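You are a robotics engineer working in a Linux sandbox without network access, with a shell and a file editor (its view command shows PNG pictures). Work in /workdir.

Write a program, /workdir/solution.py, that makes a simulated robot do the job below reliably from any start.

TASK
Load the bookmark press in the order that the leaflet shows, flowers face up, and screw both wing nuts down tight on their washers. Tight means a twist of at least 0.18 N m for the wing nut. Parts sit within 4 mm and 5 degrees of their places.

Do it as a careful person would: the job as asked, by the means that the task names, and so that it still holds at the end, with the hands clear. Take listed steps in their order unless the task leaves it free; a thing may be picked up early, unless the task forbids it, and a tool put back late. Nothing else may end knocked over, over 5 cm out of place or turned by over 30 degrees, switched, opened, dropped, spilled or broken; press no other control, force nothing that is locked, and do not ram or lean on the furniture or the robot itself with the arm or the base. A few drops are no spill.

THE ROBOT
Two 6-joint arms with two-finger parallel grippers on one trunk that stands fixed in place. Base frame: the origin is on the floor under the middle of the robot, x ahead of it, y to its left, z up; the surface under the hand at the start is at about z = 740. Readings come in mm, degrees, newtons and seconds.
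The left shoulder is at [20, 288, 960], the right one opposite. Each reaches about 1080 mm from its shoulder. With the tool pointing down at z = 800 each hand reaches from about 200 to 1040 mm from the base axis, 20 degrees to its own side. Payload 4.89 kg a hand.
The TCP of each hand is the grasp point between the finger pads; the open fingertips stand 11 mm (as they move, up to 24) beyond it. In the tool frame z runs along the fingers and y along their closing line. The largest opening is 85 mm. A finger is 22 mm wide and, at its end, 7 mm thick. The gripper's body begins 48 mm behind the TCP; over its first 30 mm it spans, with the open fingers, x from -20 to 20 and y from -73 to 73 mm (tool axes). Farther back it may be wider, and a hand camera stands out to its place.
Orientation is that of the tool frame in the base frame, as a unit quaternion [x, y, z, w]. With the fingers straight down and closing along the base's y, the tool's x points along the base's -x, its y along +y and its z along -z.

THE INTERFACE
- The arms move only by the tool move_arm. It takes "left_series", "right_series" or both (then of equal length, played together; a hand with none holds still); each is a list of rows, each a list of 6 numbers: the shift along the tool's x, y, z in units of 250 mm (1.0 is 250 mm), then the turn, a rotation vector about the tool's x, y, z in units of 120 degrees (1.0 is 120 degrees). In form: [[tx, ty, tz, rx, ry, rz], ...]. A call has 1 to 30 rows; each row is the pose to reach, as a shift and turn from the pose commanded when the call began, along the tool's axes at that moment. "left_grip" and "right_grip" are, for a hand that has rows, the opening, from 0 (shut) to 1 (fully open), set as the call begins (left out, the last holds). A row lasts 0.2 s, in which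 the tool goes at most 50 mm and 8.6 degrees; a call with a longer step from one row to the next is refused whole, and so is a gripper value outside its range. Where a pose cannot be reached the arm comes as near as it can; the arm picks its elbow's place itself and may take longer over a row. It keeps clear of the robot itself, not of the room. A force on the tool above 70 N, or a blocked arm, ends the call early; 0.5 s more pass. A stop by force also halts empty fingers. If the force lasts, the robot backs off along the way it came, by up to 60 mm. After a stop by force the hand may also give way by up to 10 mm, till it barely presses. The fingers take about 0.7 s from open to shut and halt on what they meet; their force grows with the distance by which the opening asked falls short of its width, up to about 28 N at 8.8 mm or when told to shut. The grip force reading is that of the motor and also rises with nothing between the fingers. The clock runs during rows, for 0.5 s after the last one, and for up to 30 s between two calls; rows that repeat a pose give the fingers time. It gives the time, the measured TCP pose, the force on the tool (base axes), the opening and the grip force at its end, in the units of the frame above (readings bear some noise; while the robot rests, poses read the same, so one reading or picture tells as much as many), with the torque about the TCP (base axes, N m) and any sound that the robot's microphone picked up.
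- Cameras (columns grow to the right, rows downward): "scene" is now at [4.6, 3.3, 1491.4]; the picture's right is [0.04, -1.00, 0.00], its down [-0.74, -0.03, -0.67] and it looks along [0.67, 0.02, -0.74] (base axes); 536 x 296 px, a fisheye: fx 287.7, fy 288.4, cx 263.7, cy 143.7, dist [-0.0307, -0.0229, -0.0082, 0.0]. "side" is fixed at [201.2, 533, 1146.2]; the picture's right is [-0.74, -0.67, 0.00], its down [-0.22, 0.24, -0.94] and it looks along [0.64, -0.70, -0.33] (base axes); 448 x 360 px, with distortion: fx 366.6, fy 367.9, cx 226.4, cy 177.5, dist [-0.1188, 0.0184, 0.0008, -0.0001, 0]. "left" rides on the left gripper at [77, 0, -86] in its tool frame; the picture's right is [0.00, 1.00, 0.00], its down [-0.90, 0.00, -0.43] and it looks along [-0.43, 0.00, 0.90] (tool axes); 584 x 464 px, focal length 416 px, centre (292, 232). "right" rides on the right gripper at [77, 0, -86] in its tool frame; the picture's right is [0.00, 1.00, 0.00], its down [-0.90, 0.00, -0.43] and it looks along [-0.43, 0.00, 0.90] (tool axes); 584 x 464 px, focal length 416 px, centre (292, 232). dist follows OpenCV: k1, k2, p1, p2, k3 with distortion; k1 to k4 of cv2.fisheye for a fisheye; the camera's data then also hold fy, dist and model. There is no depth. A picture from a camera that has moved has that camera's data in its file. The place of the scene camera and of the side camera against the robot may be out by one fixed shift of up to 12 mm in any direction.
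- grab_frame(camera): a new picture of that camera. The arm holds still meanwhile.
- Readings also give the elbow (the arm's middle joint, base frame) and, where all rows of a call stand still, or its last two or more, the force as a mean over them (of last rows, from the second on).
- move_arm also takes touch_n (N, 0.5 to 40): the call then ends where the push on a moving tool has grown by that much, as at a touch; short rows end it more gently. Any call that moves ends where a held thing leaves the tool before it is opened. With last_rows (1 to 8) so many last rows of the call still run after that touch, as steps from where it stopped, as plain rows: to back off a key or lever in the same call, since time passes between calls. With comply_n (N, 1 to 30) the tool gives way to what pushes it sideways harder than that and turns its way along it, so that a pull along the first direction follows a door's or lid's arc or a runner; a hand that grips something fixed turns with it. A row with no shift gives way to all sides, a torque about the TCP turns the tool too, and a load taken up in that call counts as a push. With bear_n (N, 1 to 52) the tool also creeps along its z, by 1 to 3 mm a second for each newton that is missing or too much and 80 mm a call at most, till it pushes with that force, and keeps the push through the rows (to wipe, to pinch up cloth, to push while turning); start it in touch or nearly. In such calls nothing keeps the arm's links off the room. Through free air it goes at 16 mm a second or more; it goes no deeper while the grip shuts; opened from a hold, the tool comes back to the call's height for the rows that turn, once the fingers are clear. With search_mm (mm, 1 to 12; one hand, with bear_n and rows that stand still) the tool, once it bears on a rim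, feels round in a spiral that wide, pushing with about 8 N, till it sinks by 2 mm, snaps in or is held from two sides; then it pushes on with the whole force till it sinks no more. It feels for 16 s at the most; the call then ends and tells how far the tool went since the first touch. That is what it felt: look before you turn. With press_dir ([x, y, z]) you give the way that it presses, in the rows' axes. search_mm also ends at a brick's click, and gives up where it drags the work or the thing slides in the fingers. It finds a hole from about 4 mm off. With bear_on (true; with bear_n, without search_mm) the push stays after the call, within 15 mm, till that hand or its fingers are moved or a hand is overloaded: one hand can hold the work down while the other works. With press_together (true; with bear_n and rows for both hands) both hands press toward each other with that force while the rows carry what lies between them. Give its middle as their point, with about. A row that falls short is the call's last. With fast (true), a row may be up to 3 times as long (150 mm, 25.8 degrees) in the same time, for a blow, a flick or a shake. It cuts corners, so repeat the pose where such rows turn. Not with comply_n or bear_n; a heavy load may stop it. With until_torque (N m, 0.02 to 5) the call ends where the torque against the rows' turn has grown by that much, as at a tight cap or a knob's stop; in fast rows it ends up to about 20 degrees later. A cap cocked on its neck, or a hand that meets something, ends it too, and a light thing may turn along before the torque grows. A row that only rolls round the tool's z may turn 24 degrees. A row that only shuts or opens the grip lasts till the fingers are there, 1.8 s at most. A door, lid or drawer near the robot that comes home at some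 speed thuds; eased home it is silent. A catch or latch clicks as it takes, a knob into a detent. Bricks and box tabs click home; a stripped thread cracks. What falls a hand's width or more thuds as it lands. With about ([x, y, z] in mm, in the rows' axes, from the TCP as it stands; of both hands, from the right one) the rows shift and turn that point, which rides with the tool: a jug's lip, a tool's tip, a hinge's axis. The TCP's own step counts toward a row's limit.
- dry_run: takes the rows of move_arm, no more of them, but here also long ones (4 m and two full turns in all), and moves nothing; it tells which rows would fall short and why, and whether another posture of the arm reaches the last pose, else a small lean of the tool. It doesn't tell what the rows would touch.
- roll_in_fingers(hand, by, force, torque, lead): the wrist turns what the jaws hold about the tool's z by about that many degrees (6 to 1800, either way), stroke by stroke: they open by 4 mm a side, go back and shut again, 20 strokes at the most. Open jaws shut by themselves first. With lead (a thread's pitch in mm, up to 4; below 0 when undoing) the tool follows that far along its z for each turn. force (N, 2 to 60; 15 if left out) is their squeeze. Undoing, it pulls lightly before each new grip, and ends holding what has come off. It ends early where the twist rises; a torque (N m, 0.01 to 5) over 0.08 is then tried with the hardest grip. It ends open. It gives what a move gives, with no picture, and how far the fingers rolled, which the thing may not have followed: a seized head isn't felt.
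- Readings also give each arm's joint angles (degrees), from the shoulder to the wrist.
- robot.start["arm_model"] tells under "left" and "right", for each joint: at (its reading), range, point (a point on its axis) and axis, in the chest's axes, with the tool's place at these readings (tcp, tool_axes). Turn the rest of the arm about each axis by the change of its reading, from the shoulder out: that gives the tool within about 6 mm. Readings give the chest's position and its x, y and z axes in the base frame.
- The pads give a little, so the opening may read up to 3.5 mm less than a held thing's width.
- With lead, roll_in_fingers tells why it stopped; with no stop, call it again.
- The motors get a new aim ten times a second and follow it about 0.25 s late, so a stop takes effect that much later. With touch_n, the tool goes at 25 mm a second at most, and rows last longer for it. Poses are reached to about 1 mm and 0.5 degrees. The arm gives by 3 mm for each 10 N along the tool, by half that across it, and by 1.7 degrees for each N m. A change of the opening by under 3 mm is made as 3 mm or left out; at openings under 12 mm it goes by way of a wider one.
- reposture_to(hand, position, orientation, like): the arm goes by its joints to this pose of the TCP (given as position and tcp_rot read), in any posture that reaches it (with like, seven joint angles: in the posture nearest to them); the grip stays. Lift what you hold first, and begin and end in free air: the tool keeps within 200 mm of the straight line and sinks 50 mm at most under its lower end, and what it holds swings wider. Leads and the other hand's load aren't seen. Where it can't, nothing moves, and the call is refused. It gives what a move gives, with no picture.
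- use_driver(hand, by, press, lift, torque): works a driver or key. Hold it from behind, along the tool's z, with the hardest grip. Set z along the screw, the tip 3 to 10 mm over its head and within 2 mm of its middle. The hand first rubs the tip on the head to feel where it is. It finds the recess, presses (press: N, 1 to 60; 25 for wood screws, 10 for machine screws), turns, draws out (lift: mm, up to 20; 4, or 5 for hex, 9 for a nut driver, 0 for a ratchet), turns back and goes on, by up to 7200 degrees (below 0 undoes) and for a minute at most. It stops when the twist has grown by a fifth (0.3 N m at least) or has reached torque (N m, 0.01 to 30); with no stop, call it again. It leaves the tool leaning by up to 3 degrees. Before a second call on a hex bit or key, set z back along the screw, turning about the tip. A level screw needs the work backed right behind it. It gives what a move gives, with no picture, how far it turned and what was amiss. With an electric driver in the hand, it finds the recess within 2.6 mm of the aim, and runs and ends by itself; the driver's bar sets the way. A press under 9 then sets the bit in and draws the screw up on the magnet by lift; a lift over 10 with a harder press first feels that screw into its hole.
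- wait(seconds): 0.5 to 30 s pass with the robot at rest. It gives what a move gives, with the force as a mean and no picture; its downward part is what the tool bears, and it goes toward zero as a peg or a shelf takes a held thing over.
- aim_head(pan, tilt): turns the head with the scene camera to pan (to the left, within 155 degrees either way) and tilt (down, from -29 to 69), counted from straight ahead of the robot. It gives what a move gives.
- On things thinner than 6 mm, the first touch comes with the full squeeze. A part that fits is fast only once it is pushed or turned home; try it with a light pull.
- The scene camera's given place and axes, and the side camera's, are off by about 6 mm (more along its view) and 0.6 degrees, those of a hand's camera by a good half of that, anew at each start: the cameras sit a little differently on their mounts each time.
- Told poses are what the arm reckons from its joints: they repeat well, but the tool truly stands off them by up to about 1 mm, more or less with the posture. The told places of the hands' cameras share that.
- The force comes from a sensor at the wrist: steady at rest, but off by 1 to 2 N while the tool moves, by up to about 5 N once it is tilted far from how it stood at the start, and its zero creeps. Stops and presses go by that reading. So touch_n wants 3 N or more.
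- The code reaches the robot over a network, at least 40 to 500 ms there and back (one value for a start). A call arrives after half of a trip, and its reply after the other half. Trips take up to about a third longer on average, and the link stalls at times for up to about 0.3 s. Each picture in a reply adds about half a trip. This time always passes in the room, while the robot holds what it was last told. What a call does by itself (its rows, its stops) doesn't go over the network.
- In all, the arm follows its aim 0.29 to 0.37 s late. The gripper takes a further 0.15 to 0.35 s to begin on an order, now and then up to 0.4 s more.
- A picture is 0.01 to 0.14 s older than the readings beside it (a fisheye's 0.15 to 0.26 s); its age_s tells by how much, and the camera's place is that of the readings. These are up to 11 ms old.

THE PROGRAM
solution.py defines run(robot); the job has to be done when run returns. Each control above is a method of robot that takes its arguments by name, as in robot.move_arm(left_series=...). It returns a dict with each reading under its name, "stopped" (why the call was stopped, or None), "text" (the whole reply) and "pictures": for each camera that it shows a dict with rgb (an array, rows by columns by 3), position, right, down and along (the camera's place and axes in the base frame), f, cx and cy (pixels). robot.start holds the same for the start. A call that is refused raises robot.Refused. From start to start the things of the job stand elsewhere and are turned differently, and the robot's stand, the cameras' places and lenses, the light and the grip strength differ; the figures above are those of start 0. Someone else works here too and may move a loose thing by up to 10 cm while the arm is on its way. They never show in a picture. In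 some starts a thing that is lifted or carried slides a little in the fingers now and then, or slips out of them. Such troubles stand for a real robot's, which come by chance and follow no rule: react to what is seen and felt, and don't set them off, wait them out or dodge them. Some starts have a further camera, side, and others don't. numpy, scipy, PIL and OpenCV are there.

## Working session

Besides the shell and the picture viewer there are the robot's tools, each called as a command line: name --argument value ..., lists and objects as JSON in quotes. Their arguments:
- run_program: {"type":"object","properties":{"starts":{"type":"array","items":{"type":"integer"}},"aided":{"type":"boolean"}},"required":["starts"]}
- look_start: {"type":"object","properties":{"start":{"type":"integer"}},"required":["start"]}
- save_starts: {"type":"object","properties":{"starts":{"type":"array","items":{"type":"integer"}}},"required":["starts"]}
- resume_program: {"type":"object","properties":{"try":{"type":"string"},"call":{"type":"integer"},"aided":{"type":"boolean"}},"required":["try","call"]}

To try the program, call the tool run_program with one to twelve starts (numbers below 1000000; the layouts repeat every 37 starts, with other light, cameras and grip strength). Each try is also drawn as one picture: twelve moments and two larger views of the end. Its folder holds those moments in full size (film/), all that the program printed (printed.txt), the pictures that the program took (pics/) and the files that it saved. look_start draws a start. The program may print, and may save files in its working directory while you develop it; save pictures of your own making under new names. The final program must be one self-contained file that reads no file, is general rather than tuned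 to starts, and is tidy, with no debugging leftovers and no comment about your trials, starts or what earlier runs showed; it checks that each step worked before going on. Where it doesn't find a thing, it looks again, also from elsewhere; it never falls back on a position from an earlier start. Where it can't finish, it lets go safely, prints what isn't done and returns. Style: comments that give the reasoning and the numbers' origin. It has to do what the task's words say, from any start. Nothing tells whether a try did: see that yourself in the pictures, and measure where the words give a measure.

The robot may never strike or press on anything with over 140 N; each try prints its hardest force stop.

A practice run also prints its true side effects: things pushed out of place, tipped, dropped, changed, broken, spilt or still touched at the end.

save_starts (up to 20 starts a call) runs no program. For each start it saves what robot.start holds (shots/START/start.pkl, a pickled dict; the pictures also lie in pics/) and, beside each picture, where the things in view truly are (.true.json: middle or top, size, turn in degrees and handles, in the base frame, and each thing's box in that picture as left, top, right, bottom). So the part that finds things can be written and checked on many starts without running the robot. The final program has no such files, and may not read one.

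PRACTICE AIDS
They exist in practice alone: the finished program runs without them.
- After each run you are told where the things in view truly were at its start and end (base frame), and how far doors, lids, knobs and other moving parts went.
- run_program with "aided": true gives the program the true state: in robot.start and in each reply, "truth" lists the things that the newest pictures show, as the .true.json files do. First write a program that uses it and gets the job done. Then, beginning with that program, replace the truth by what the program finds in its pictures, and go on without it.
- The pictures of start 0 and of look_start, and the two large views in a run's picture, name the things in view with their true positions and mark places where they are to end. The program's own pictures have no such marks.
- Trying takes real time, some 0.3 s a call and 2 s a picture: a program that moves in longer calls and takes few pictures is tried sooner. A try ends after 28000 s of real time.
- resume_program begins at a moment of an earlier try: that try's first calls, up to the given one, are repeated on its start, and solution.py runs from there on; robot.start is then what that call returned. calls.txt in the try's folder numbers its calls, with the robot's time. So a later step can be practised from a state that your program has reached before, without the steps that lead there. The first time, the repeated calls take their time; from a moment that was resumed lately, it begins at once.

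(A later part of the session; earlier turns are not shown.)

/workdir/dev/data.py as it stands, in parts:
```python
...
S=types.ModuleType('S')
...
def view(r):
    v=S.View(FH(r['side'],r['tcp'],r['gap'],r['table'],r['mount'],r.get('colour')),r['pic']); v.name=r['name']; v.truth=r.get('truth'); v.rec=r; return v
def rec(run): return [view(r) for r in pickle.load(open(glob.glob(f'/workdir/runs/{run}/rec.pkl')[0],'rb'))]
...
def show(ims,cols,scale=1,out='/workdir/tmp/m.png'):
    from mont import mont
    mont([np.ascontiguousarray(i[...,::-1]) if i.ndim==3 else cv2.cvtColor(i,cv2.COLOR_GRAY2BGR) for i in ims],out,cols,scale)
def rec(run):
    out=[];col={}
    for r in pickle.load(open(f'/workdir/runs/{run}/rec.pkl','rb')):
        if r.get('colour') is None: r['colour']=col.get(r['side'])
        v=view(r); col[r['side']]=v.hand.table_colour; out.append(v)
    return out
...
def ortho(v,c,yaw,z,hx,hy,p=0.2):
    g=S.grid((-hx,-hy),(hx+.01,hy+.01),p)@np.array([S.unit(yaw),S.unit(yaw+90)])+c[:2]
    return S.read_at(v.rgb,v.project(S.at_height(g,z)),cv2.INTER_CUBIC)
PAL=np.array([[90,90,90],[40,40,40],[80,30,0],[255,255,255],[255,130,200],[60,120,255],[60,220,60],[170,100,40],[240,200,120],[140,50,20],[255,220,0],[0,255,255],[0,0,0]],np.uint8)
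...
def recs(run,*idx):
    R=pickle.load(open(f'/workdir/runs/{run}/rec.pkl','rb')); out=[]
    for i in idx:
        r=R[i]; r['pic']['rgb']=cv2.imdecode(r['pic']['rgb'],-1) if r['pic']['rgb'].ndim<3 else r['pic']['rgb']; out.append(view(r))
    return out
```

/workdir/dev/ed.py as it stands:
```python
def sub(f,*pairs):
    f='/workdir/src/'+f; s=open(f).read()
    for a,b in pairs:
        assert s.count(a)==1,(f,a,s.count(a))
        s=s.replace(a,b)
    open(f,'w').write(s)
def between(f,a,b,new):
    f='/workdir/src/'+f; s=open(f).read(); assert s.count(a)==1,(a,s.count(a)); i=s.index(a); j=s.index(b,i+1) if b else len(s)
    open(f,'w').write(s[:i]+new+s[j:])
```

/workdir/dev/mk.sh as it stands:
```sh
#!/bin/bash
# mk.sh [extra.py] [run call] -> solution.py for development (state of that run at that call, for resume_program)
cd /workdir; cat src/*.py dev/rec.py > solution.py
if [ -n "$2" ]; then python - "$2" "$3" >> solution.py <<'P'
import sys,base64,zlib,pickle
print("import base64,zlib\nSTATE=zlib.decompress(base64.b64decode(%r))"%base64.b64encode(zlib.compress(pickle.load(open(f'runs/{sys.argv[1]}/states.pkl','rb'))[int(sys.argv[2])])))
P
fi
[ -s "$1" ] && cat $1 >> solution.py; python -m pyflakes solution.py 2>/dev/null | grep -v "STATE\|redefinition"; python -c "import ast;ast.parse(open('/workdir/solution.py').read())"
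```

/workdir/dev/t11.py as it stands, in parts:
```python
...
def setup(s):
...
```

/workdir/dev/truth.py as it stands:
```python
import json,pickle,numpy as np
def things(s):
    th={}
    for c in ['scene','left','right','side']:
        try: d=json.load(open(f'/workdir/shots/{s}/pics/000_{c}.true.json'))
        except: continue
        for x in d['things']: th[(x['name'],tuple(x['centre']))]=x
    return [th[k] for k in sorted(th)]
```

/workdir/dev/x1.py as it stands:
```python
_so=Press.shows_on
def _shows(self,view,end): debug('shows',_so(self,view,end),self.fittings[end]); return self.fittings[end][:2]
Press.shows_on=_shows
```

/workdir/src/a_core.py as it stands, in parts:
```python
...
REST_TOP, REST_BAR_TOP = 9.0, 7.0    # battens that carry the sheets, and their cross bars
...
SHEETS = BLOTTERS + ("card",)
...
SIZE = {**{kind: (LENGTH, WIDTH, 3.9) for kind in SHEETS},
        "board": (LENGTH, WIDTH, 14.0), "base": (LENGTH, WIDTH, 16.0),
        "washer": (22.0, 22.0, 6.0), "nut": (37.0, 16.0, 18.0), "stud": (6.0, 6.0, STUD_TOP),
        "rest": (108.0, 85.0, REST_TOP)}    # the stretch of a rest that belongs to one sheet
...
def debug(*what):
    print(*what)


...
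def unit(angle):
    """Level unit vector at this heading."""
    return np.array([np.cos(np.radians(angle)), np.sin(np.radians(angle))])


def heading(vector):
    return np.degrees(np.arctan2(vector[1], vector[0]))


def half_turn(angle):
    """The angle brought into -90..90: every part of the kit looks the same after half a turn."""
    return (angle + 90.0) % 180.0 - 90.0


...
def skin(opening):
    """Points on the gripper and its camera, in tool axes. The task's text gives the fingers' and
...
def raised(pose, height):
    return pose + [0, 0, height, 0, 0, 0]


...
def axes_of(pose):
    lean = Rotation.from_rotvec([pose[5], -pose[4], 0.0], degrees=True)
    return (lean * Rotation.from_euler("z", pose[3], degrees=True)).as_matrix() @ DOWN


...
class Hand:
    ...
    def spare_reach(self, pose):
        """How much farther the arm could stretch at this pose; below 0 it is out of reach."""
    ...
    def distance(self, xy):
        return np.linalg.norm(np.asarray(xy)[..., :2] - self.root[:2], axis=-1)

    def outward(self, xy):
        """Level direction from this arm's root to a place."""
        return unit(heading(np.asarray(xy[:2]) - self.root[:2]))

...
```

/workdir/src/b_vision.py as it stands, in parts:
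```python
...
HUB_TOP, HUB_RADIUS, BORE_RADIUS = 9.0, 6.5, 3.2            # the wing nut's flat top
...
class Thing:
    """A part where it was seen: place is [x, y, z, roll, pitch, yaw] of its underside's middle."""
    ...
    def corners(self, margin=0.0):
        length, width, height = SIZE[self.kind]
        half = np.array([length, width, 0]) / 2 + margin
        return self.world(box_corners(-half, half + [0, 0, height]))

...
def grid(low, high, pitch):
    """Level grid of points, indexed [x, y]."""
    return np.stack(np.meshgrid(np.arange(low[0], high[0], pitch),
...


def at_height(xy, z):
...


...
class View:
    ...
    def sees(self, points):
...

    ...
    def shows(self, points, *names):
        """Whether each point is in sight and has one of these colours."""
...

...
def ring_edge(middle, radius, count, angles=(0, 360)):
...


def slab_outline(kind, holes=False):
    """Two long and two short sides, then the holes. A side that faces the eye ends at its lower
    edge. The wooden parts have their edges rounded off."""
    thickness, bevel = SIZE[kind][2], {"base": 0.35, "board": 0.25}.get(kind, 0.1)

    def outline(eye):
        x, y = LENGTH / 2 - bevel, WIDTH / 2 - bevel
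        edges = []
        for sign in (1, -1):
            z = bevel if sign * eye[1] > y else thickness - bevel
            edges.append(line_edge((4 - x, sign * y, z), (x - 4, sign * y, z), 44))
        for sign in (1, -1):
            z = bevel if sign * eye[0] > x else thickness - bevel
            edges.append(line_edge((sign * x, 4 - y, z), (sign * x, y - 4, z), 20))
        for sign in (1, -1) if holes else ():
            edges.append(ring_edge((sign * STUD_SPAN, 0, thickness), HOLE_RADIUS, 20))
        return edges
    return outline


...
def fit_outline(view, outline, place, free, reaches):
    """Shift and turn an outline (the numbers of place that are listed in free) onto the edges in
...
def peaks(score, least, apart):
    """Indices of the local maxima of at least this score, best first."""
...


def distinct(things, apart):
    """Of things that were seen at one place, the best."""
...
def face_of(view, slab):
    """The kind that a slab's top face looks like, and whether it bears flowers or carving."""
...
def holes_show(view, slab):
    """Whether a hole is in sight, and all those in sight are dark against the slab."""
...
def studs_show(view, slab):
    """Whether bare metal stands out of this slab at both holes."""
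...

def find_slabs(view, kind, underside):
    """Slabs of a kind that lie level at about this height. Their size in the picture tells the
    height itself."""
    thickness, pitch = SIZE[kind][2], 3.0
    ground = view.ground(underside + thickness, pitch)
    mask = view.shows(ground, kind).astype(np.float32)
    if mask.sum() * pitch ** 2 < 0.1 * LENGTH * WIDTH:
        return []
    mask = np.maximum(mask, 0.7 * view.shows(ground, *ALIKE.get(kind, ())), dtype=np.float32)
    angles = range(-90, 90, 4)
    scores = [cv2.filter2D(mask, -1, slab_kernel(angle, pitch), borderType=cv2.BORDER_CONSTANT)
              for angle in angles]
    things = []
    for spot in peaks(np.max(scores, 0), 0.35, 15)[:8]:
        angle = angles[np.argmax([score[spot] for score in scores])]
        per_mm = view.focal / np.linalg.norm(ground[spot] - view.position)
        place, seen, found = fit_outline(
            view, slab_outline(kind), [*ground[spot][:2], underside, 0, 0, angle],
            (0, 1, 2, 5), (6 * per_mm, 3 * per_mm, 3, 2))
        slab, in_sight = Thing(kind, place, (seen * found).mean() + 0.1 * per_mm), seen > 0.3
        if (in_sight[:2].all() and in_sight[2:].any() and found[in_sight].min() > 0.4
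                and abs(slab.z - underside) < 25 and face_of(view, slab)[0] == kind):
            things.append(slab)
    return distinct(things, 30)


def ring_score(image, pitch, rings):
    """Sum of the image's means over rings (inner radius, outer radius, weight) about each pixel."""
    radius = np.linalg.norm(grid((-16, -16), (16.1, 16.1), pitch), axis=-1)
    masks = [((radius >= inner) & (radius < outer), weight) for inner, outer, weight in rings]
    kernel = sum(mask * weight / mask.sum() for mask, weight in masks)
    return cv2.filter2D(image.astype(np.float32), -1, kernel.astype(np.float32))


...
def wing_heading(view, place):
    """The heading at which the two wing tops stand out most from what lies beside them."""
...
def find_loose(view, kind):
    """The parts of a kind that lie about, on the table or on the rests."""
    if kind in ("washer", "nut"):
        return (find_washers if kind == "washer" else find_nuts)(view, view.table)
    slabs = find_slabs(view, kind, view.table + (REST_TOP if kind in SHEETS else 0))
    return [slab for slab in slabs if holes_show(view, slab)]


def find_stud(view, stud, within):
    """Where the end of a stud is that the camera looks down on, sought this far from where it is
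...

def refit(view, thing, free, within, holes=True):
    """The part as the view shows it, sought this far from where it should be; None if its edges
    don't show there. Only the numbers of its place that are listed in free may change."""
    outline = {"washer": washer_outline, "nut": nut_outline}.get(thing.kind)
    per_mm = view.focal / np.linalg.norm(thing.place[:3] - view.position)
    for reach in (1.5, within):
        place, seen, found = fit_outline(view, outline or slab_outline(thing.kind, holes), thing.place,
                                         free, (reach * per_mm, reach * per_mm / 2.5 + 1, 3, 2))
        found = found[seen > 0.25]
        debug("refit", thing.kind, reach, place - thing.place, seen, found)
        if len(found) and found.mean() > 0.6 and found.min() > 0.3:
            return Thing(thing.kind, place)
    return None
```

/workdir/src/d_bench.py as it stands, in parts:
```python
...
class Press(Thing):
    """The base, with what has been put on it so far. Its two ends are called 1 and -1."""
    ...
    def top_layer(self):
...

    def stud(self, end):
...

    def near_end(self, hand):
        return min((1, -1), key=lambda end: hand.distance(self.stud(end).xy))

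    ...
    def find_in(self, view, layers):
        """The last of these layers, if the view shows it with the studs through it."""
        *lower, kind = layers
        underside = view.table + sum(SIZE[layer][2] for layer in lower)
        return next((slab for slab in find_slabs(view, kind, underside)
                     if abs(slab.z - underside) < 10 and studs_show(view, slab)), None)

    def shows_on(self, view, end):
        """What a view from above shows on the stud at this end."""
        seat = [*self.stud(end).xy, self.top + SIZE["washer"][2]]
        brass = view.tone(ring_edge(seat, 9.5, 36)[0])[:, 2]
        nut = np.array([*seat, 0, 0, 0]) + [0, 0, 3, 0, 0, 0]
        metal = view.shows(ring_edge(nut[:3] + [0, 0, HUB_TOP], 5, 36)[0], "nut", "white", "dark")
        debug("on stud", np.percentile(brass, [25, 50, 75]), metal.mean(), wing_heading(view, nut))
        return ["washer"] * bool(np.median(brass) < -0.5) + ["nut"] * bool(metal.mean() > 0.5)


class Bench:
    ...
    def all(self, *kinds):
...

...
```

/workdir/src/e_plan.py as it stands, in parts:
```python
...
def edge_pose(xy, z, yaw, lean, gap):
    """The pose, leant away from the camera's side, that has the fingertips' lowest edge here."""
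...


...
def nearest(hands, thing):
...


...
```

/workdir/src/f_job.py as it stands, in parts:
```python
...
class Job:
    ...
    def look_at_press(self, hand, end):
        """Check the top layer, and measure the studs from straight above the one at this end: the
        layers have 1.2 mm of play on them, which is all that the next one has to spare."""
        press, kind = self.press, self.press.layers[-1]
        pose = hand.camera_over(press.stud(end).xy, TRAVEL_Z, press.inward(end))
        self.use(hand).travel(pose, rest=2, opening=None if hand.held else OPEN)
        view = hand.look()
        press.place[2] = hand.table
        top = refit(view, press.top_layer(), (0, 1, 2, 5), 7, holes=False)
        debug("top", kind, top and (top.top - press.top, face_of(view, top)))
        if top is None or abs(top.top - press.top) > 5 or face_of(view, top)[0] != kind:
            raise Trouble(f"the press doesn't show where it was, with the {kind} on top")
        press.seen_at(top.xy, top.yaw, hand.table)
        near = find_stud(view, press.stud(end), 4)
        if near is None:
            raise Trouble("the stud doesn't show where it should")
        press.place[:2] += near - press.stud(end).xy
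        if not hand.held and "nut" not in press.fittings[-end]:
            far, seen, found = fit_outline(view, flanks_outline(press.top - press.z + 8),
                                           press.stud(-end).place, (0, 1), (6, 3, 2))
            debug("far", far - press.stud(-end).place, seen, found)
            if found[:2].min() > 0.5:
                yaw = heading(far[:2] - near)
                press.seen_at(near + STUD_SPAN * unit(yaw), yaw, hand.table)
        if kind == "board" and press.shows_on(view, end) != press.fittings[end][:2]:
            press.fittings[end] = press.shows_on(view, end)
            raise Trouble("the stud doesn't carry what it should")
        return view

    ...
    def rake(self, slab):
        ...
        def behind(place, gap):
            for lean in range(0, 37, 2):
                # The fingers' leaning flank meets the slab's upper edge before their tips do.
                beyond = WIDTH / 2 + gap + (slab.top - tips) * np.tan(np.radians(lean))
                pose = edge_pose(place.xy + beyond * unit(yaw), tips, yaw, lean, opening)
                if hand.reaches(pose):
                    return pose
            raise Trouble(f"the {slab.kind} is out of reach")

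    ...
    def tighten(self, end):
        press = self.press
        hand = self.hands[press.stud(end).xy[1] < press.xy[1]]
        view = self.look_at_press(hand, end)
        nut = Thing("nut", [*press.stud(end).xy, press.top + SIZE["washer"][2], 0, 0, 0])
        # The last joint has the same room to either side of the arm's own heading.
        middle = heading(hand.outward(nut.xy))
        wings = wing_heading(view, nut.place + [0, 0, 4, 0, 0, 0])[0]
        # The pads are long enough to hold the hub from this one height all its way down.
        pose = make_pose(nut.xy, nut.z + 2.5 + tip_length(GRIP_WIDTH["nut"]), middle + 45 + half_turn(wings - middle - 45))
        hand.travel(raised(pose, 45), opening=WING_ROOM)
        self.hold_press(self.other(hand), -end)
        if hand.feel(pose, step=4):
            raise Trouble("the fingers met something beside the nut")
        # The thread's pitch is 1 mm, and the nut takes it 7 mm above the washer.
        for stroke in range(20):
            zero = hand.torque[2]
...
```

```bash
cd /workdir/dev; sed -n '1,/^ims=\[\]/p' t11.py | head -n -1 > lay.py; cat > t13.py <<'E'
from lay import *
for s in range(37):
    job=setup(s); b=job.bench; H=job.hands
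    out=[]
    for slab in b.all('board','card'):
        hand=S.nearest(H,slab); d=hand.distance(slab.xy)
        if d<hand.span+6 or (slab.kind=='card' and d<950): continue
        yaw=S.half_turn(slab.yaw+90); tips=745 if slab.kind=='board' else 748.3
        res=[]
        for up in (25,0):
          for lean in range(0,61,2):
            beyond=27+7+(slab.top-tips)*np.tan(np.radians(lean))
            pose=S.edge_pose(slab.xy+beyond*S.unit(yaw),tips,yaw,lean,40)
            if hand.spare_reach(S.raised(pose,up))>=0: break
          pts=pose[:3]+S.skin(40)@S.axes_of(pose).T
          res.append((lean,int(pts[:,2][pts[:,0]<pose[0]-40].min()-740)))
        out.append(f"{slab.kind} {slab.xy.astype(int)} yaw {yaw:.0f} out {S.heading(hand.outward(slab.xy)):.0f} d {d:.0f} {res}")
    print(s,' | '.join(out))
E
python t13.py
```

```text
0 board [958 -62] yaw -1 out 22 d 967 [(26, 52), (26, 52)]
1 card [983 109] yaw 0 out -19 d 974 [(26, 55), (26, 55)] | board [ 946 -121] yaw -2 out 19 d 935 [(16, 73), (16, 73)]
2 board [ 951 -151] yaw 9 out 17 d 931 [(14, 75), (14, 75)]
3 card [955  73] yaw -2 out -21 d 960 [(22, 64), (22, 64)] | board [ 941 -184] yaw 6 out 15 d 912 [(10, 84), (10, 84)]
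4 card [998 172] yaw 6 out -15 d 970 [(26, 55), (26, 55)] | board [1020 -128] yaw 1 out 17 d 1003 [(38, 26), (38, 26)]
5 board [ 961 -114] yaw -1 out 19 d 951 [(20, 65), (20, 65)]
6 
7 card [938  19] yaw 1 out -25 d 965 [(24, 60), (24, 60)]
8 card [940  52] yaw -3 out -23 d 954 [(20, 68), (20, 68)] | board [ 940 -144] yaw 3 out 17 d 922 [(12, 80), (12, 80)]
9 board [ 944 -126] yaw -1 out 18 d 932 [(14, 77), (14, 77)]
10 board [ 927 -127] yaw -6 out 19 d 915 [(10, 84), (10, 84)]
11 board [ 940 -107] yaw -15 out 20 d 934 [(16, 65), (16, 65)]
12 board [954 -57] yaw -4 out 22 d 965 [(24, 56), (24, 56)]
13 board [ 936 -133] yaw 9 out 18 d 922 [(12, 80), (12, 80)]
14 
15 board [ 977 -101] yaw -6 out 19 d 971 [(26, 52), (26, 52)]
16 
17 board [ 964 -103] yaw -1 out 19 d 958 [(22, 61), (22, 61)]
18 
19 card [972  79] yaw -6 out -20 d 974 [(26, 55), (26, 55)] | board [ 937 -155] yaw -1 out 17 d 916 [(12, 80), (10, 84)]
20 
21 board [921 -73] yaw 4 out 22 d 928 [(14, 77), (14, 77)]
22 board [ 960 -128] yaw -11 out 18 d 946 [(20, 63), (20, 63)]
23 board [948 -95] yaw -1 out 20 d 946 [(18, 69), (18, 69)]
24 board [ 949 -124] yaw -7 out 18 d 937 [(16, 73), (16, 73)]
25 
26 board [937 -63] yaw 9 out 22 d 947 [(18, 68), (18, 68)]
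27 board [ 947 -205] yaw -3 out 14 d 913 [(10, 84), (10, 84)]
28 board [914 -39] yaw 3 out 24 d 935 [(16, 73), (16, 73)]
29 board [977 -97] yaw -3 out 19 d 972 [(26, 52), (26, 52)]
30 card [1027 -385] yaw -5 out 2 d 968 [(24, 60), (24, 60)]
31 
32 board [ 942 -131] yaw 1 out 18 d 928 [(14, 77), (14, 77)]
33 board [ 933 -130] yaw 0 out 18 d 920 [(12, 80), (12, 80)]
34 board [ 938 -159] yaw -21 out 17 d 916 [(10, 63), (10, 63)]
35 card [978  55] yaw -1 out -22 d 988 [(32, 42), (32, 42)] | board [ 990 -185] yaw -4 out 14 d 959 [(22, 61), (22, 61)]
36 
```

```bash
cd /workdir; cat > /tmp/e.py <<'E'
import sys; sys.path.insert(0,'/workdir/dev')
from ed import *
sub('f_job.py',('''self.hands[press.stud(end).xy[1] < press.xy[1]]''','''self.hands[int(press.stud(end).xy[1] < press.xy[1])]'''),
('''            for lean in range(0, 37, 2):
''','''            for lean in range(0, 45, 2):    # leant farther, the camera would graze the table
'''))
sub('b_vision.py',('''        if len(found) and found.mean() > 0.6 and found.min() > 0.3:
''','''        # A slab that has slid along its length still shows two of its edges where they were.
        if len(found) and found.mean() > 0.6 and (found > 0.35).sum() >= min(3, len(found)):
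'''))
E
python /tmp/e.py; dev/mk.sh dev/x1.py 016_start0 457
```

```text
(no output)
```

resume_program --try "016_start0" --call 457 --aided true

```text
start 0: the program ran to its end; ended at 1462 s after 228 calls; force stops 0; side effects: none; picture: runs/017_start0/film.png
truly, at the start (base frame, mm): press base middle [827.0, -82.0, 781.0], turned -63.0 degrees; white blotter middle [847.0, 157.0, 751.0], turned -92.0 degrees; cover card middle [931.0, 152.0, 751.0], turned -94.0 degrees; pink blotter middle [739.0, -324.0, 751.0], turned -95.0 degrees; cover card middle [824.0, -330.0, 751.0], turned -93.0 degrees; blue blotter middle [909.0, -336.0, 751.0], turned -93.0 degrees; cover card middle [994.0, -342.0, 751.0], turned -95.0 degrees; green blotter middle [677.0, 167.0, 751.0], turned -94.0 degrees; cover card middle [762.0, 162.0, 751.0], turned -92.0 degrees; top board middle [958.0, -62.0, 747.0], turned -91.0 degrees; thick washer middle [677.0, 44.0, 743.0], turned 7.0 degrees; thick washer middle [649.0, -171.0, 743.0], turned 60.0 degrees; wing nut middle [695.0, -102.0, 749.0], turned -49.0 degrees; wing nut middle [933.0, -206.0, 749.0], turned 165.0 degrees; batten rest middle [809.0, 159.0, 744.0], turned -93.0 degrees; viola seed tin middle [758.0, -550.0, 748.0], turned -82.0 degrees
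truly, at the end (base frame, mm): press base middle [768.0, -80.0, 781.0], turned -90.0 degrees; white blotter middle [769.0, -80.0, 758.0], turned -90.0 degrees; cover card middle [768.0, -79.0, 777.0], turned -90.0 degrees; pink blotter middle [768.0, -80.0, 766.0], turned -90.0 degrees; cover card middle [768.0, -80.0, 770.0], turned -90.0 degrees; blue blotter middle [768.0, -80.0, 773.0], turned -90.0 degrees; cover card middle [768.0, -81.0, 785.0], turned -90.0 degrees; green blotter middle [769.0, -79.0, 781.0], turned -90.0 degrees; cover card middle [768.0, -80.0, 762.0], turned -90.0 degrees; top board middle [768.0, -80.0, 794.0], turned -90.0 degrees; thick washer middle [768.0, -7.0, 804.0], turned -53.0 degrees; thick washer middle [768.0, -153.0, 804.0], turned 105.0 degrees; wing nut middle [768.0, -153.0, 822.0], turned -111.0 degrees; wing nut middle [933.0, -206.0, 749.0], turned 165.0 degrees; viola seed tin middle [758.0, -550.0, 748.0], turned -82.0 degrees; green mailer left inner wall middle [748.0, -669.0, 741.0], turned to 0.0 degrees (shut 90.0, open 0.0)
truly, parts that move: green mailer left inner wall turns from 90 (shut) to 0 (open) degrees: 0 at the start, 0 to 0 on the way, 0 at the end
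While trying to tighten a wing nut: the stud doesn't show where it should
While trying to tighten a wing nut: the stud doesn't show where it should
While trying to tighten a wing nut: the stud doesn't show where it should
While trying to tighten a wing nut: the stud doesn't show where it should
While trying to tighten a wing nut: the stud doesn't show where it should
end board {1: ['washer', 'nut'], -1: ['washer']}
```

```bash
cd /workdir; grep -n ">>" runs/017_start0/log.txt | cut -c1-210 | head -30; cd dev; python - <<'E'
from data import *
vs=recs('017_start0',0)
v=vs[0]; pl,layers,f=v.rec['press']; p=S.Press(); p.place=pl; p.layers=layers
st=p.stud(1)
show([v.rgb, cv2.resize(ortho(v,st.xy,0,821,25,25,0.1),(464,464))],2)
E
```

```text
1:   >> STEP 0 tighten a wing nut
7:   >> view 0
8:   >> refit board 1.5 [ 0.46 -1.99  1.51  0.    0.    0.12] [0.98 0.98 0.   1.  ] [1.  1.  0.8]
9:   >> top board (1.506065333198535, ('board', True))
10:   >> stud [ 4.  -1.8] [ 3.72 -1.68] [0.25 0.35] 0.63
11:   >> STEP 3 look over the table
17:   >> view 1
21:   >> view 2
25:   >> view 3
29:   >> view 4
35:   >> view 5
39:   >> view 6
43:   >> view 7
47:   >> view 8
48:   >> stock [768.77 -82.17 740.9    0.     0.   -89.8 ] board [('nut', 933, -206)]
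54:   >> view 9
58:   >> view 10
62:   >> view 11
66:   >> view 12
72:   >> view 13
76:   >> view 14
80:   >> view 15
84:   >> view 16
85:   >> stock [768.77 -82.17 740.9    0.     0.   -89.8 ] board [('nut', 933, -206)]
91:   >> view 17
95:   >> view 18
99:   >> view 19
103:   >> view 20
109:   >> view 21
113:   >> view 22
```

View /workdir/tmp/m.png

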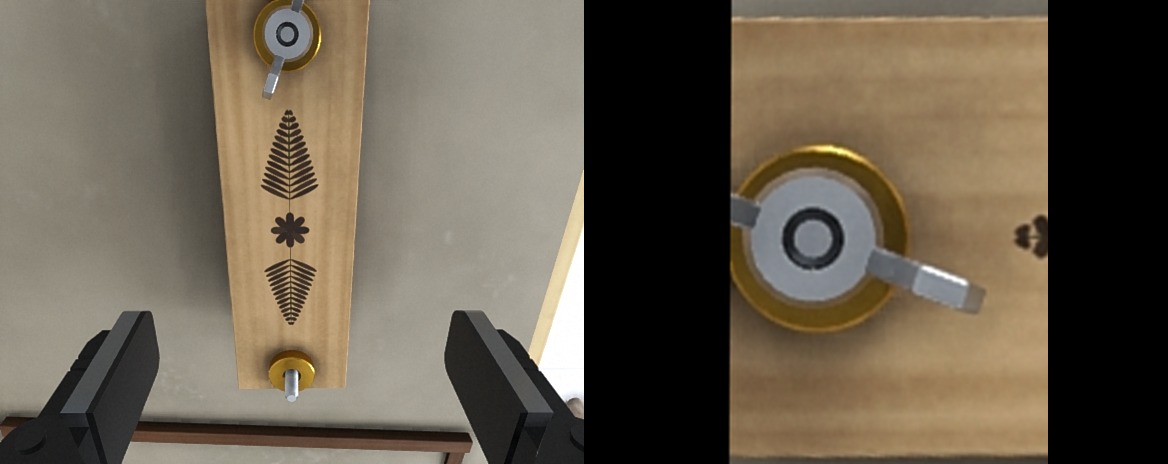

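```bash
cd /workdir/dev; python - <<'E'
from data import *
vs=recs('017_start0',*range(1,25))
pl,layers,f=vs[0].rec['press']; p=S.Press(); p.place=pl; p.layers=layers
for i,v in enumerate(vs):
    u=v.table+47.2
    sl=S.find_slabs(v,'board',u)
    top=p.top_layer()
    print(i+1,v.sees(top.corners()).mean(),[(s.place,S.studs_show(v,s)) for s in sl], S.face_of(v,top))
show([vs[k].rgb for k in (2,3,6,7)],2)
E
```

```text
1 0.5 [(array([755.82, -66.12, 807.81,   0.  ,   0.  , -89.9 ]), False)] ('board', np.True_)
2 0.0 [] (None, False)
3 0.5 [] (None, False)
4 1.0 [] ('board', np.True_)
5 0.0 [] (None, False)
6 0.0 [] (None, False)
7 0.125 [] (None, False)
8 1.0 [] ('board', np.True_)
9 0.25 [] (None, False)
10 0.0 [] (None, False)
11 0.5 [(array([768.02, -81.06, 788.83,   0.  ,   0.  , -89.8 ]), False)] ('board', np.True_)
12 1.0 [] ('board', np.True_)
13 0.5 [] (None, False)
14 0.0 [] (None, False)
15 0.75 [] ('board', np.True_)
16 1.0 [] ('board', np.True_)
17 0.875 [(array([763.35, -62.42, 800.71,   0.  ,   0.  , -89.62]), True)] ('board', np.True_)
18 0.5 [] (None, False)
19 1.0 [(array([768.97, -76.11, 791.83,   0.  ,   0.  , -89.93]), True)] ('board', np.True_)
20 1.0 [] ('board', np.True_)
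21 0.0 [] (None, False)
22 0.0 [] (None, False)
23 0.5 [(array([769.83, -79.69, 792.41,   0.  ,   0.  , -89.68]), False)] ('board', np.True_)
24 0.5 [] ('board', np.True_)
```

View /workdir/tmp/m.png

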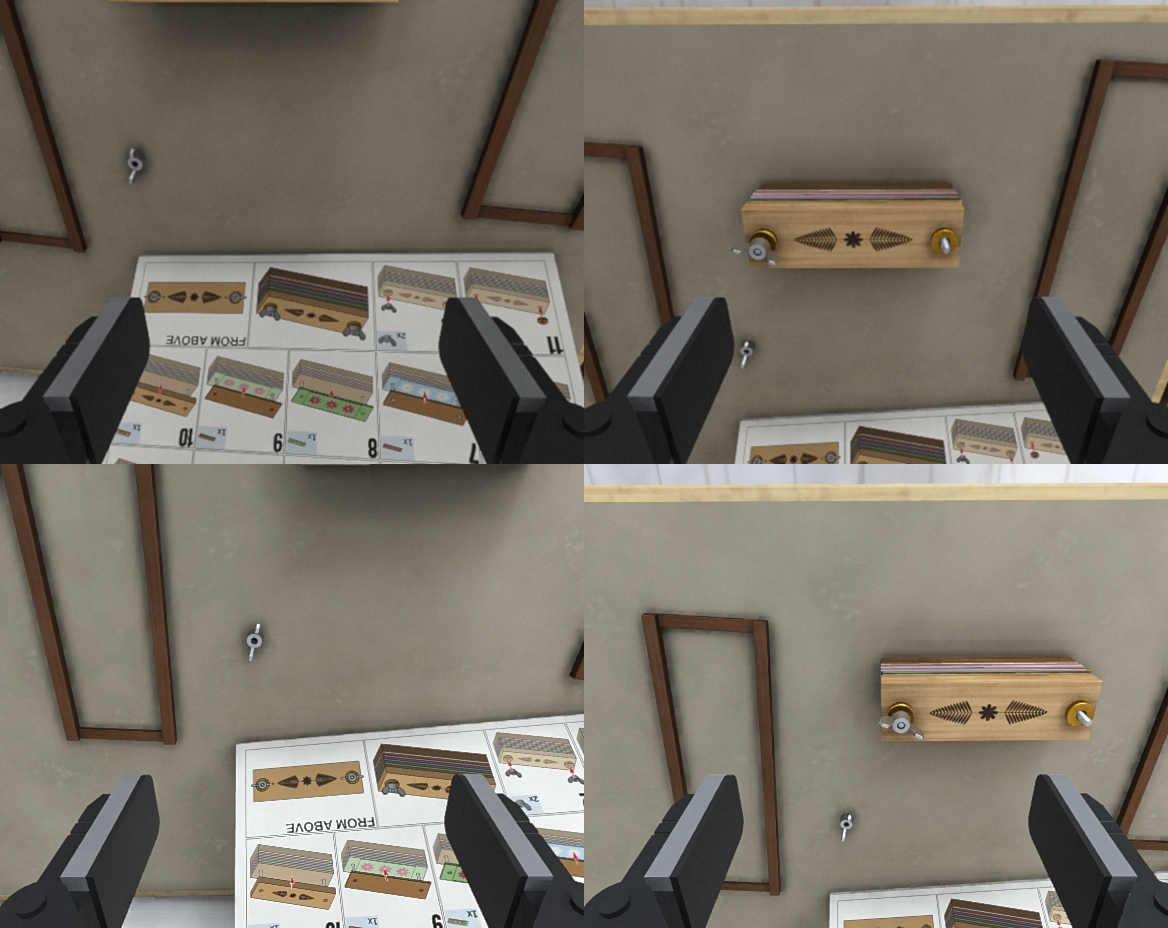

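```bash
cd /workdir/dev; python - <<'E'
from data import *
vs=recs('017_start0',4,8,12,16)
fo=S.fit_outline
def f2(view,outline,place,free,reaches):
    r=fo(view,outline,place,free,reaches); print('  fit',np.array(place),r); return r
S.fit_outline=f2
ims=[]
for v in vs:
    print('view'); S.find_slabs(v,'board',v.table+47.2); ims.append(PAL[v.labels])
show(ims[:2],2,0.8)
E
```

```text
view
  fit [764.47 -80.66 787.     0.     0.    86.  ] (array([763.51, -80.7 , 787.67,   0.  ,   0.  ,  90.06]), array([1., 1., 1., 1.]), array([1.  , 0.14, 0.8 , 0.7 ]))
view
  fit [762.86 -81.73 788.1    0.     0.    86.  ] (array([763.68, -80.78, 788.66,   0.  ,   0.  ,  90.04]), array([1., 1., 1., 1.]), array([1.  , 0.34, 0.85, 0.9 ]))
  fit [762.86 -51.73 788.1    0.     0.   -86.  ] (array([755.64, -57.55, 808.72,   0.  ,   0.  , -89.86]), array([1., 1., 1., 1.]), array([0.8 , 0.8 , 0.35, 0.  ]))
view
  fit [768.   -77.92 787.     0.     0.   -90.  ] (array([767.36, -80.44, 788.21,   0.  ,   0.  , -89.91]), array([1., 1., 1., 1.]), array([1.  , 0.  , 0.85, 0.85]))
  fit [702.   -41.92 787.     0.     0.    -2.  ] (array([702.92, -46.65, 797.43,   0.  ,   0.  ,   0.16]), array([1., 1., 1., 1.]), array([0.05, 0.09, 1.  , 1.  ]))
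  fit [768.   -47.92 787.     0.     0.   -90.  ] (array([758.22, -54.51, 812.93,   0.  ,   0.  , -89.76]), array([1., 1., 1., 1.]), array([0.8 , 0.68, 0.25, 0.05]))
  fit [ 702.   -113.92  787.      0.      0.      2.  ] (array([ 702.94, -114.24,  797.85,    0.  ,    0.  ,   -0.15]), array([1., 1., 1., 1.]), array([0.09, 0.07, 1.  , 1.  ]))
  fit [768.   225.08 787.     0.     0.     2.  ] (array([766.6 , 237.04, 789.3 ,   0.  ,   0.  ,  -0.03]), array([0.43, 1.  , 0.4 , 1.  ]), array([0.  , 1.  , 0.37, 1.  ]))
  fit [705.   285.08 787.     0.     0.   -90.  ] (array([705.88, 293.91, 800.37,   0.  ,   0.  , -90.1 ]), array([0.3 , 0.41, 1.  , 0.  ]), array([0.08, 1.  , 1.  , 0.  ]))
view
  fit [768.   -85.06 788.1    0.     0.   -90.  ] (array([763.47, -88.06, 800.76,   0.  ,   0.  , -89.56]), array([1., 1., 1., 1.]), array([0.98, 0.93, 1.  , 0.1 ]))
  fit [768.   -52.06 788.1    0.     0.   -90.  ] (array([759.46, -69.77, 811.47,   0.  ,   0.  , -89.75]), array([1., 1., 1., 1.]), array([0.84, 0.5 , 0.15, 0.85]))
  fit [ 705.   -115.06  788.1     0.      0.      2.  ] (array([ 703.64, -115.21,  798.  ,    0.  ,    0.  ,    0.08]), array([1., 1., 1., 1.]), array([0.07, 0.11, 1.  , 1.  ]))
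  fit [ 705.   -145.06  788.1     0.      0.     -2.  ] (array([ 703.73, -148.33,  798.24,    0.  ,    0.  ,    0.14]), array([1., 1., 1., 1.]), array([0.02, 0.3 , 1.  , 1.  ]))
```

```bash
cd /workdir; cat > /tmp/e.py <<'E'
import sys; sys.path.insert(0,'/workdir/dev')
from ed import *
sub('b_vision.py',('''def slab_outline(kind, holes=False):
    """Two long and two short sides, then the holes. A side that faces the eye ends at its lower
    edge. The wooden parts have their edges rounded off."""
''','''def slab_outline(kind, holes=False, stack=0.0):
    """Two long and two short sides, then the holes. A side that faces the eye ends at its lower
    edge, or at that of the stack under it. The wooden parts have their edges rounded off."""
'''),
('''z = bevel if sign * eye[1] > y else''','''z = bevel - stack if sign * eye[1] > y else'''),
('''z = bevel if sign * eye[0] > x else''','''z = bevel - stack if sign * eye[0] > x else'''),
('''def find_slabs(view, kind, underside):
    """Slabs of a kind that lie level at about this height. Their size in the picture tells the
    height itself."""
''','''def guess_slabs(view, kind, underside):
    """Rough places at this height where a patch of a slab's colour and size shows."""
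'''))
between('b_vision.py','''    things = []
    for spot in peaks(np.max(scores, 0), 0.35, 15)[:8]:''','def ring_score','''    return [[*ground[spot][:2], underside, 0, 0, angles[np.argmax([score[spot] for score in scores])]]
            for spot in peaks(np.max(scores, 0), 0.35, 15)[:8]]


def fit_slabs(view, kind, guesses, stack=0.0):
    """The level slabs that show near these places. Their size in the picture tells their height."""
    things = []
    for guess in guesses:
        per_mm = view.focal / np.linalg.norm(guess[:3] - view.position)
        place, seen, found = fit_outline(view, slab_outline(kind, stack=stack), guess, (0, 1, 2, 5),
                                         (6 * per_mm, 3 * per_mm, 3, 2))
        slab, in_sight = Thing(kind, place, (seen * found).mean() + 0.1 * per_mm), seen > 0.3
        if (in_sight[:2].all() and in_sight[2:].any() and found[in_sight].min() > 0.4
                and abs(slab.z - guess[2]) < 25 and face_of(view, slab)[0] == kind):
            things.append(slab)
    return distinct(things, 30)


''')
sub('b_vision.py',('''    slabs = find_slabs(view, kind, view.table + (REST_TOP if kind in SHEETS else 0))
    return [slab for slab in slabs if holes_show(view, slab)]
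''','''    guesses = guess_slabs(view, kind, view.table + (REST_TOP if kind in SHEETS else 0))
    return [slab for slab in fit_slabs(view, kind, guesses) if holes_show(view, slab)]
'''),
('''def refit(view''','''def find_hub(view, nut):
    """Where the hub of a nut is that the camera looks down on, sought within 5 mm of where it is
    thought to be; None if it doesn't show. The stud's end may fill its bore."""
    ground = at_height(nut.xy + grid((-16, -16), (16.1, 16.1), 0.5), nut.z + HUB_TOP)
    metal = view.shows(ground, "nut", "white", "dark")
    score = ring_score(metal, 0.5, [(3.7, 6, 1), (8.5, 10.5, -1)])[22:-22, 22:-22]
    start = ground[22:, 22:][np.unravel_index(score.argmax(), score.shape)]
    place, _, found = fit_outline(view, lambda _eye: [ring_edge((0, 0, 0), HUB_RADIUS, 40)],
                                  [*start, 0, 0, 0], (0, 1, 2), (3, 2))
    debug("hub", start[:2] - nut.xy, place[:3] - [*nut.xy, nut.z + HUB_TOP], found, round(score.max(), 2))
    return place[:2] if score.max() > 0.4 and found[0] > 0.5 else None


def refit(view'''))
between('d_bench.py','''        underside = view.table + sum(SIZE[layer][2] for layer in lower)''','    def shows_on','''        stack = sum(SIZE[layer][2] for layer in lower)
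        underside = view.table + stack
        guesses = guess_slabs(view, kind, underside) + [[*self.xy, underside, 0, 0, self.yaw]]
        return next((slab for slab in fit_slabs(view, kind, guesses, stack)
                     if abs(slab.z - underside) < 10 and studs_show(view, slab)), None)

''')
sub('d_bench.py',('''    def near_end(self''','''    def nut(self, end, above=0.0):
        """A nut on this end's stud, so far above its washer."""
        return Thing("nut", [*self.stud(end).xy, self.top + SIZE["washer"][2] + above, 0, 0, 0])

    def near_end(self'''))
sub('f_job.py',('''        near = find_stud(view, press.stud(end), 4)
''','''        if "nut" in press.fittings[end]:
            near = find_hub(view, press.nut(end, 4))
        else:
            near = find_stud(view, press.stud(end), 4)
'''),
('''        nut = Thing("nut", [*press.stud(end).xy, press.top + SIZE["washer"][2], 0, 0, 0])
''','''        nut = press.nut(end)
'''),
('''        wings = wing_heading(view, nut.place + [0, 0, 4, 0, 0, 0])[0]
''','''        wings = wing_heading(view, press.nut(end, 4).place)[0]
        debug("wings", wing_heading(view, press.nut(end, 4).place))
'''))
E
python /tmp/e.py; cd dev; python - <<'E'
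from data import *
S.debug=lambda *a: print(*a)
vs=recs('017_start0',*range(0,25))
pl,layers,f=vs[0].rec['press']; p=S.Press(); p.place=pl.copy(); p.layers=layers
print(p.stud(1).xy, S.find_hub(vs[0],p.nut(1,4)), S.wing_heading(vs[0],p.nut(1,4).place),S.wing_heading(vs[0],p.nut(1,7).place))
p.place[:2]=0
for i,v in enumerate(vs[1:]):
    t=p.find_in(v,layers); print(i+1,t and (t.place,t.quality))
E
```

```text
hub [1. 0.] [ 0.74 -0.28  4.64] [0.93] 0.97
[ 768.4  -153.18] [ 769.13 -153.46] (np.int64(72), np.float32(0.5605161)) (np.int64(72), np.float32(0.56931317))
1 None
2 None
3 None
4 (array([767.98, -80.71, 787.22,   0.  ,   0.  ,  90.08]), np.float64(0.988005701186647))
5 None
6 None
7 None
8 (array([768.72, -80.03, 787.33,   0.  ,   0.  ,  90.13]), np.float64(1.058745072617491))
9 None
10 None
11 None
12 None
13 None
14 None
15 None
16 None
17 None
18 None
19 (array([766.64, -84.02, 783.95,   0.  ,   0.  , -89.92]), np.float64(0.9767165508063577))
20 None
21 None
22 None
23 None
24 None
```

```bash
cd /workdir; dev/mk.sh dev/x1.py 016_start0 457
```

```text
(no output)
```

resume_program --try "016_start0" --call 457 --aided true

```text
start 0: the program ran to its end; ended at 1531 s after 218 calls; force stops 0; side effects: none; picture: runs/018_start0/film.png
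truly, at the start (base frame, mm): press base middle [827.0, -82.0, 781.0], turned -63.0 degrees; white blotter middle [847.0, 157.0, 751.0], turned -92.0 degrees; cover card middle [931.0, 152.0, 751.0], turned -94.0 degrees; pink blotter middle [739.0, -324.0, 751.0], turned -95.0 degrees; cover card middle [824.0, -330.0, 751.0], turned -93.0 degrees; blue blotter middle [909.0, -336.0, 751.0], turned -93.0 degrees; cover card middle [994.0, -342.0, 751.0], turned -95.0 degrees; green blotter middle [677.0, 167.0, 751.0], turned -94.0 degrees; cover card middle [762.0, 162.0, 751.0], turned -92.0 degrees; top board middle [958.0, -62.0, 747.0], turned -91.0 degrees; thick washer middle [677.0, 44.0, 743.0], turned 7.0 degrees; thick washer middle [649.0, -171.0, 743.0], turned 60.0 degrees; wing nut middle [695.0, -102.0, 749.0], turned -49.0 degrees; wing nut middle [933.0, -206.0, 749.0], turned 165.0 degrees; batten rest middle [809.0, 159.0, 744.0], turned -93.0 degrees; viola seed tin middle [758.0, -550.0, 748.0], turned -82.0 degrees
truly, at the end (base frame, mm): press base middle [768.0, -80.0, 781.0], turned -91.0 degrees; white blotter middle [768.0, -80.0, 758.0], turned -91.0 degrees; cover card middle [768.0, -79.0, 778.0], turned -91.0 degrees; pink blotter middle [767.0, -80.0, 766.0], turned -91.0 degrees; cover card middle [768.0, -80.0, 770.0], turned -91.0 degrees; blue blotter middle [768.0, -80.0, 774.0], turned -91.0 degrees; cover card middle [768.0, -80.0, 786.0], turned -91.0 degrees; green blotter middle [768.0, -79.0, 782.0], turned -91.0 degrees; cover card middle [767.0, -80.0, 762.0], turned -91.0 degrees; top board middle [768.0, -80.0, 794.0], turned -91.0 degrees; thick washer middle [769.0, -7.0, 804.0], turned -54.0 degrees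; thick washer middle [768.0, -152.0, 804.0], turned 103.0 degrees; wing nut middle [767.0, -153.0, 817.0], turned 138.0 degrees; wing nut middle [768.0, -7.0, 817.0], turned -80.0 degrees; viola seed tin middle [758.0, -550.0, 748.0], turned -82.0 degrees; green mailer left inner wall middle [748.0, -669.0, 741.0], turned to 0.0 degrees (shut 90.0, open 0.0)
truly, parts that move: green mailer left inner wall turns from 90 (shut) to 0 (open) degrees: 0 at the start, 0 to 0 on the way, 0 at the end
end board {1: ['washer', 'nut', 'tight'], -1: ['washer', 'nut', 'tight']}
```

```bash
cd /workdir; grep -n ">>" runs/018_start0/log.txt | grep -v "view " | cut -c1-330; grep NOTE runs/018_start0/log.txt | cut -c1-300 | sed 's/.*NOTE//' | sort | uniq -c
```

```text
1:   >> STEP 0 tighten a wing nut
8:   >> refit board 1.5 [ 0.47 -2.    1.49  0.    0.    0.13] [0.98 0.98 0.   1.  ] [1.  1.  0.8]
9:   >> top board (1.4932533222128086, ('board', True))
10:   >> hub [0. 2.] [0.11 1.73 4.78] [0.9] 0.98
11:   >> far [-0.02 -0.07  0.    0.    0.    0.  ] [1. 1. 1.] [1.  1.  0.9]
12:   >> on stud [-1.02 -0.99 -0.96] 1.0 (75, 0.55566907)
13:   >> shows ['washer', 'nut'] ['washer', 'nut']
14:   >> wings (75, 0.55883336)
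29:   >> stroke 0 False 15.7 [ 768.5  -153.5   835.    -69.48   -0.03    0.16] [ 0.9  0.2 -0.4] [-0.05  0.09  0.01]
38:   >> stroke 1 False 15.7 [ 769.5  -153.2   834.4   -69.38   -0.09    0.07] [ 0.9  0.4 -0.7] [-0.01  0.05  0.  ]
47:   >> stroke 2 False 15.7 [ 769.   -153.5   834.1   -69.22    0.09   -0.07] [ 0.4  0.1 -0.4] [-0.07  0.03  0.01]
56:   >> stroke 3 False 15.7 [ 768.7  -153.4   834.1   -69.64    0.16    0.03] [ 0.6  0.5 -0.5] [-0.06  0.03  0.01]
65:   >> stroke 4 False 15.7 [ 768.9  -153.8   834.4   -69.32    0.2     0.28] [ 0.4  0.2 -1. ] [-0.06  0.05  0.  ]
74:   >> stroke 5 False 15.7 [ 769.2  -153.7   834.5   -69.38    0.07    0.09] [ 0.6  0.2 -0.9] [-0.07  0.08 -0.01]
83:   >> stroke 6 False 15.7 [ 769.4  -153.3   834.7   -69.22    0.13    0.19] [ 0.2  0.4 -0.5] [-0.08 -0.02  0.  ]
92:   >> stroke 7 False 15.7 [ 769.   -153.5   834.2   -69.48    0.      0.  ] [ 0.6  0.5 -0.3] [-0.07  0.06  0.03]
101:   >> stroke 8 False 15.7 [ 769.1  -153.5   834.3   -69.38    0.19   -0.13] [ 0.9  0.9 -0.2] [-0.13  0.05 -0.01]
110:   >> stroke 9 False 15.7 [ 769.   -153.7   834.6   -69.22    0.09   -0.07] [ 0.1 -0.1 -0.6] [-0.03 -0.03  0.03]
119:   >> stroke 10 False 15.7 [ 768.9  -153.6   834.2   -69.32    0.09   -0.07] [ 0.1  0.4 -0.3] [-0.05  0.01  0.06]
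128:   >> stroke 11 False 15.7 [ 768.7  -153.5   834.3   -69.38    0.2     0.28] [ 0.4 -0.1 -0.2] [-0.03  0.06  0.03]
137:   >> stroke 12 True 15.7 [ 768.9  -153.4   834.7    57.64    0.1     0.06] [-0.3 -0.3 -0.2] [-0.02 -0.03 -0.04]
242:   >> twist [[55.0, 0.06], [53.0, 0.05], [50.0, 0.05], [48.0, 0.04], [45.0, 0.07], [43.0, 0.04], [40.0, 0.04], [38.0, 0.03], [35.0, 0.06], [33.0, 0.06], [30.0, 0.05], [28.0, 0.07], [25.0, 0.04], [23.0, 0.04], [20.0, 0.06], [18.0, 0.07], [15.0, 0.05], [13.0, 0.05], [10.0, 0.05], [8.0, 0.08], [6.0, 0.07], [3.0, 0.06], [0.0, 0.
247:   >> refit nut 1.5 [ 0.    0.   -0.65  0.    0.   -4.35] [1. 1. 1.] [0.42 0.42 0.55]
248:   >> refit nut 4 [ 0.    0.   -0.65  0.    0.   -4.36] [1. 1. 1.] [0.42 0.42 0.55]
249:   >> seated None
258:   >> STEP 116 put on a wing nut
269:   >> refit nut 1.5 [ 0.5  -0.24  0.    0.    0.    0.  ] [1. 1. 1.] [1.   0.96 0.8 ]
276:   >> pick right nut [ 933.1  -206.08  740.9     0.      0.    -14.95] miss [-0.1  -0.42 -0.25  0.25 -0.1   0.13] gap 15.7
283:   >> refit board 1.5 [ 0.63  0.83  2.17  0.    0.   -0.35] [0.59 0.61 0.5  0.  ] [1.  1.  0.5]
284:   >> top board (2.1659182355510893, ('board', True))
285:   >> stud [-0.8 -1. ] [-0.71 -1.1 ] [1.  0.8] 1.13
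286:   >> on stud [-1.01 -1.   -0.99] 0.0 (-54, 0.111162096)
287:   >> shows ['washer'] ['washer']
288:   >> refit nut 1.5 [-0.13 -0.33  0.    0.    0.   -0.  ] [1.   0.58 1.  ] [1.   0.79 0.85]
295:   >> start True -6.999944190117503 [-0.25  0.11  1.76]
304:   >> STEP 134 tighten a wing nut
311:   >> refit board 1.5 [-0.04  1.32  1.69  0.    0.   -0.06] [0.98 0.98 1.   0.  ] [1.  1.  0.6]
312:   >> top board (1.688495038038468, ('board', True))
313:   >> hub [-0.5 -0.5] [-0.55 -0.84  4.7 ] [0.78] 0.97
314:   >> on stud [-1.07 -1.03 -0.53] 1.0 (66, 0.54180276)
315:   >> shows ['washer', 'nut'] ['washer', 'nut']
316:   >> wings (66, 0.54285705)
331:   >> stroke 0 False 15.7 [ 768.5    -7.    833.1  -121.08    0.14    0.21] [0.  3.8 0.7] [-0.08  0.05  0.05]
340:   >> stroke 1 False 15.7 [ 768.5    -7.1   833.6  -120.77   -0.01    0.26] [-0.6  2.7  0.1] [-0.16  0.02  0.01]
349:   >> stroke 2 False 15.7 [ 769.1    -6.8   833.5  -121.33   -0.06    0.1 ] [-0.5  3.6  0. ] [-0.07  0.01  0.03]
358:   >> stroke 3 False 15.7 [ 768.3    -7.2   833.3  -121.18   -0.1    -0.06] [-0.1  0.9 -0.1] [-0.15  0.03  0.  ]
367:   >> stroke 4 False 15.7 [ 768.5    -6.6   833.3  -121.02    0.06   -0.1 ] [-0.1  1.1  0. ] [-0.09  0.06 -0.01]
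376:   >> stroke 5 False 15.7 [ 768.6    -7.    833.8  -121.08    0.01   -0.26] [0.5 1.1 0.2] [-0.14  0.09 -0.01]
385:   >> stroke 6 False 15.7 [ 768.2    -7.2   833.1  -121.18    0.09    0.31] [ 0.8  3.9 -0.5] [-0.14  0.07  0.04]
394:   >> stroke 7 False 15.7 [ 768.6    -6.8   833.3  -121.02    0.06   -0.1 ] [0.5 1.7 0. ] [-0.16  0.07  0.01]
403:   >> stroke 8 False 15.7 [ 768.4    -7.1   833.3  -121.18   -0.11    0.2 ] [0.7 0.8 0.3] [-0.11  0.15 -0.01]
412:   >> stroke 9 False 15.7 [ 768.6    -7.    833.4  -121.02    0.2     0.11] [ 0.7  1.3 -0.2] [-0.12  0.04  0.03]
421:   >> stroke 10 False 15.7 [ 768.5    -7.    833.5  -121.08    0.1     0.06] [0.5 4.  0.3] [-0.04  0.05  0.06]
430:   >> stroke 11 False 15.7 [ 768.1    -7.4   833.5  -120.82    0.04    0.16] [0.2 1.1 0.2] [-0.09  0.11  0.04]
439:   >> stroke 12 True 15.2 [768.1   -6.9  833.7  -65.92   0.1   -0.06] [0.8 0.6 0.3] [-0.06  0.09 -0.07]
476:   >> twist [[-68.0, 0.06], [-70.0, 0.05], [-73.0, 0.06], [-75.0, 0.05], [-78.0, 0.08], [-80.0, 0.05], [-83.0, 0.06], [-85.0, 0.04], [-88.0, 0.06], [-90.0, 0.05], [-93.0, 0.05], [-95.0, 0.05], [-98.0, 0.05], [-100.0, 0.06], [-103.0, 0.13], [-105.0, 0.22], [-106.0, 0.3], [-107.0, 0.44]]
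481:   >> refit nut 1.5 [ 0.    0.   -1.1   0.    0.    4.56] [1. 1. 1.] [0.46 0.88 0.4 ]
482:   >> refit nut 4 [ 0.    0.   -1.06  0.    0.   -6.54] [1. 1. 1.] [0.54 0.92 0.85]
483:   >> seated -1.0628761050919593
492:   >> STEP 216 None
      1  ["stopped in row 9 (right hand): the force on the tool changed by as much as was asked; the commanded pose now lies on the row's line, as far along as the tool got"]
      1  ['stopped in row 12 (left hand): the torque grew by the amount asked; the commanded pose is now the measured one']
      1  ['stopped in row 5 (right hand): the torque grew by the amount asked; the commanded pose is now the measured one']
```

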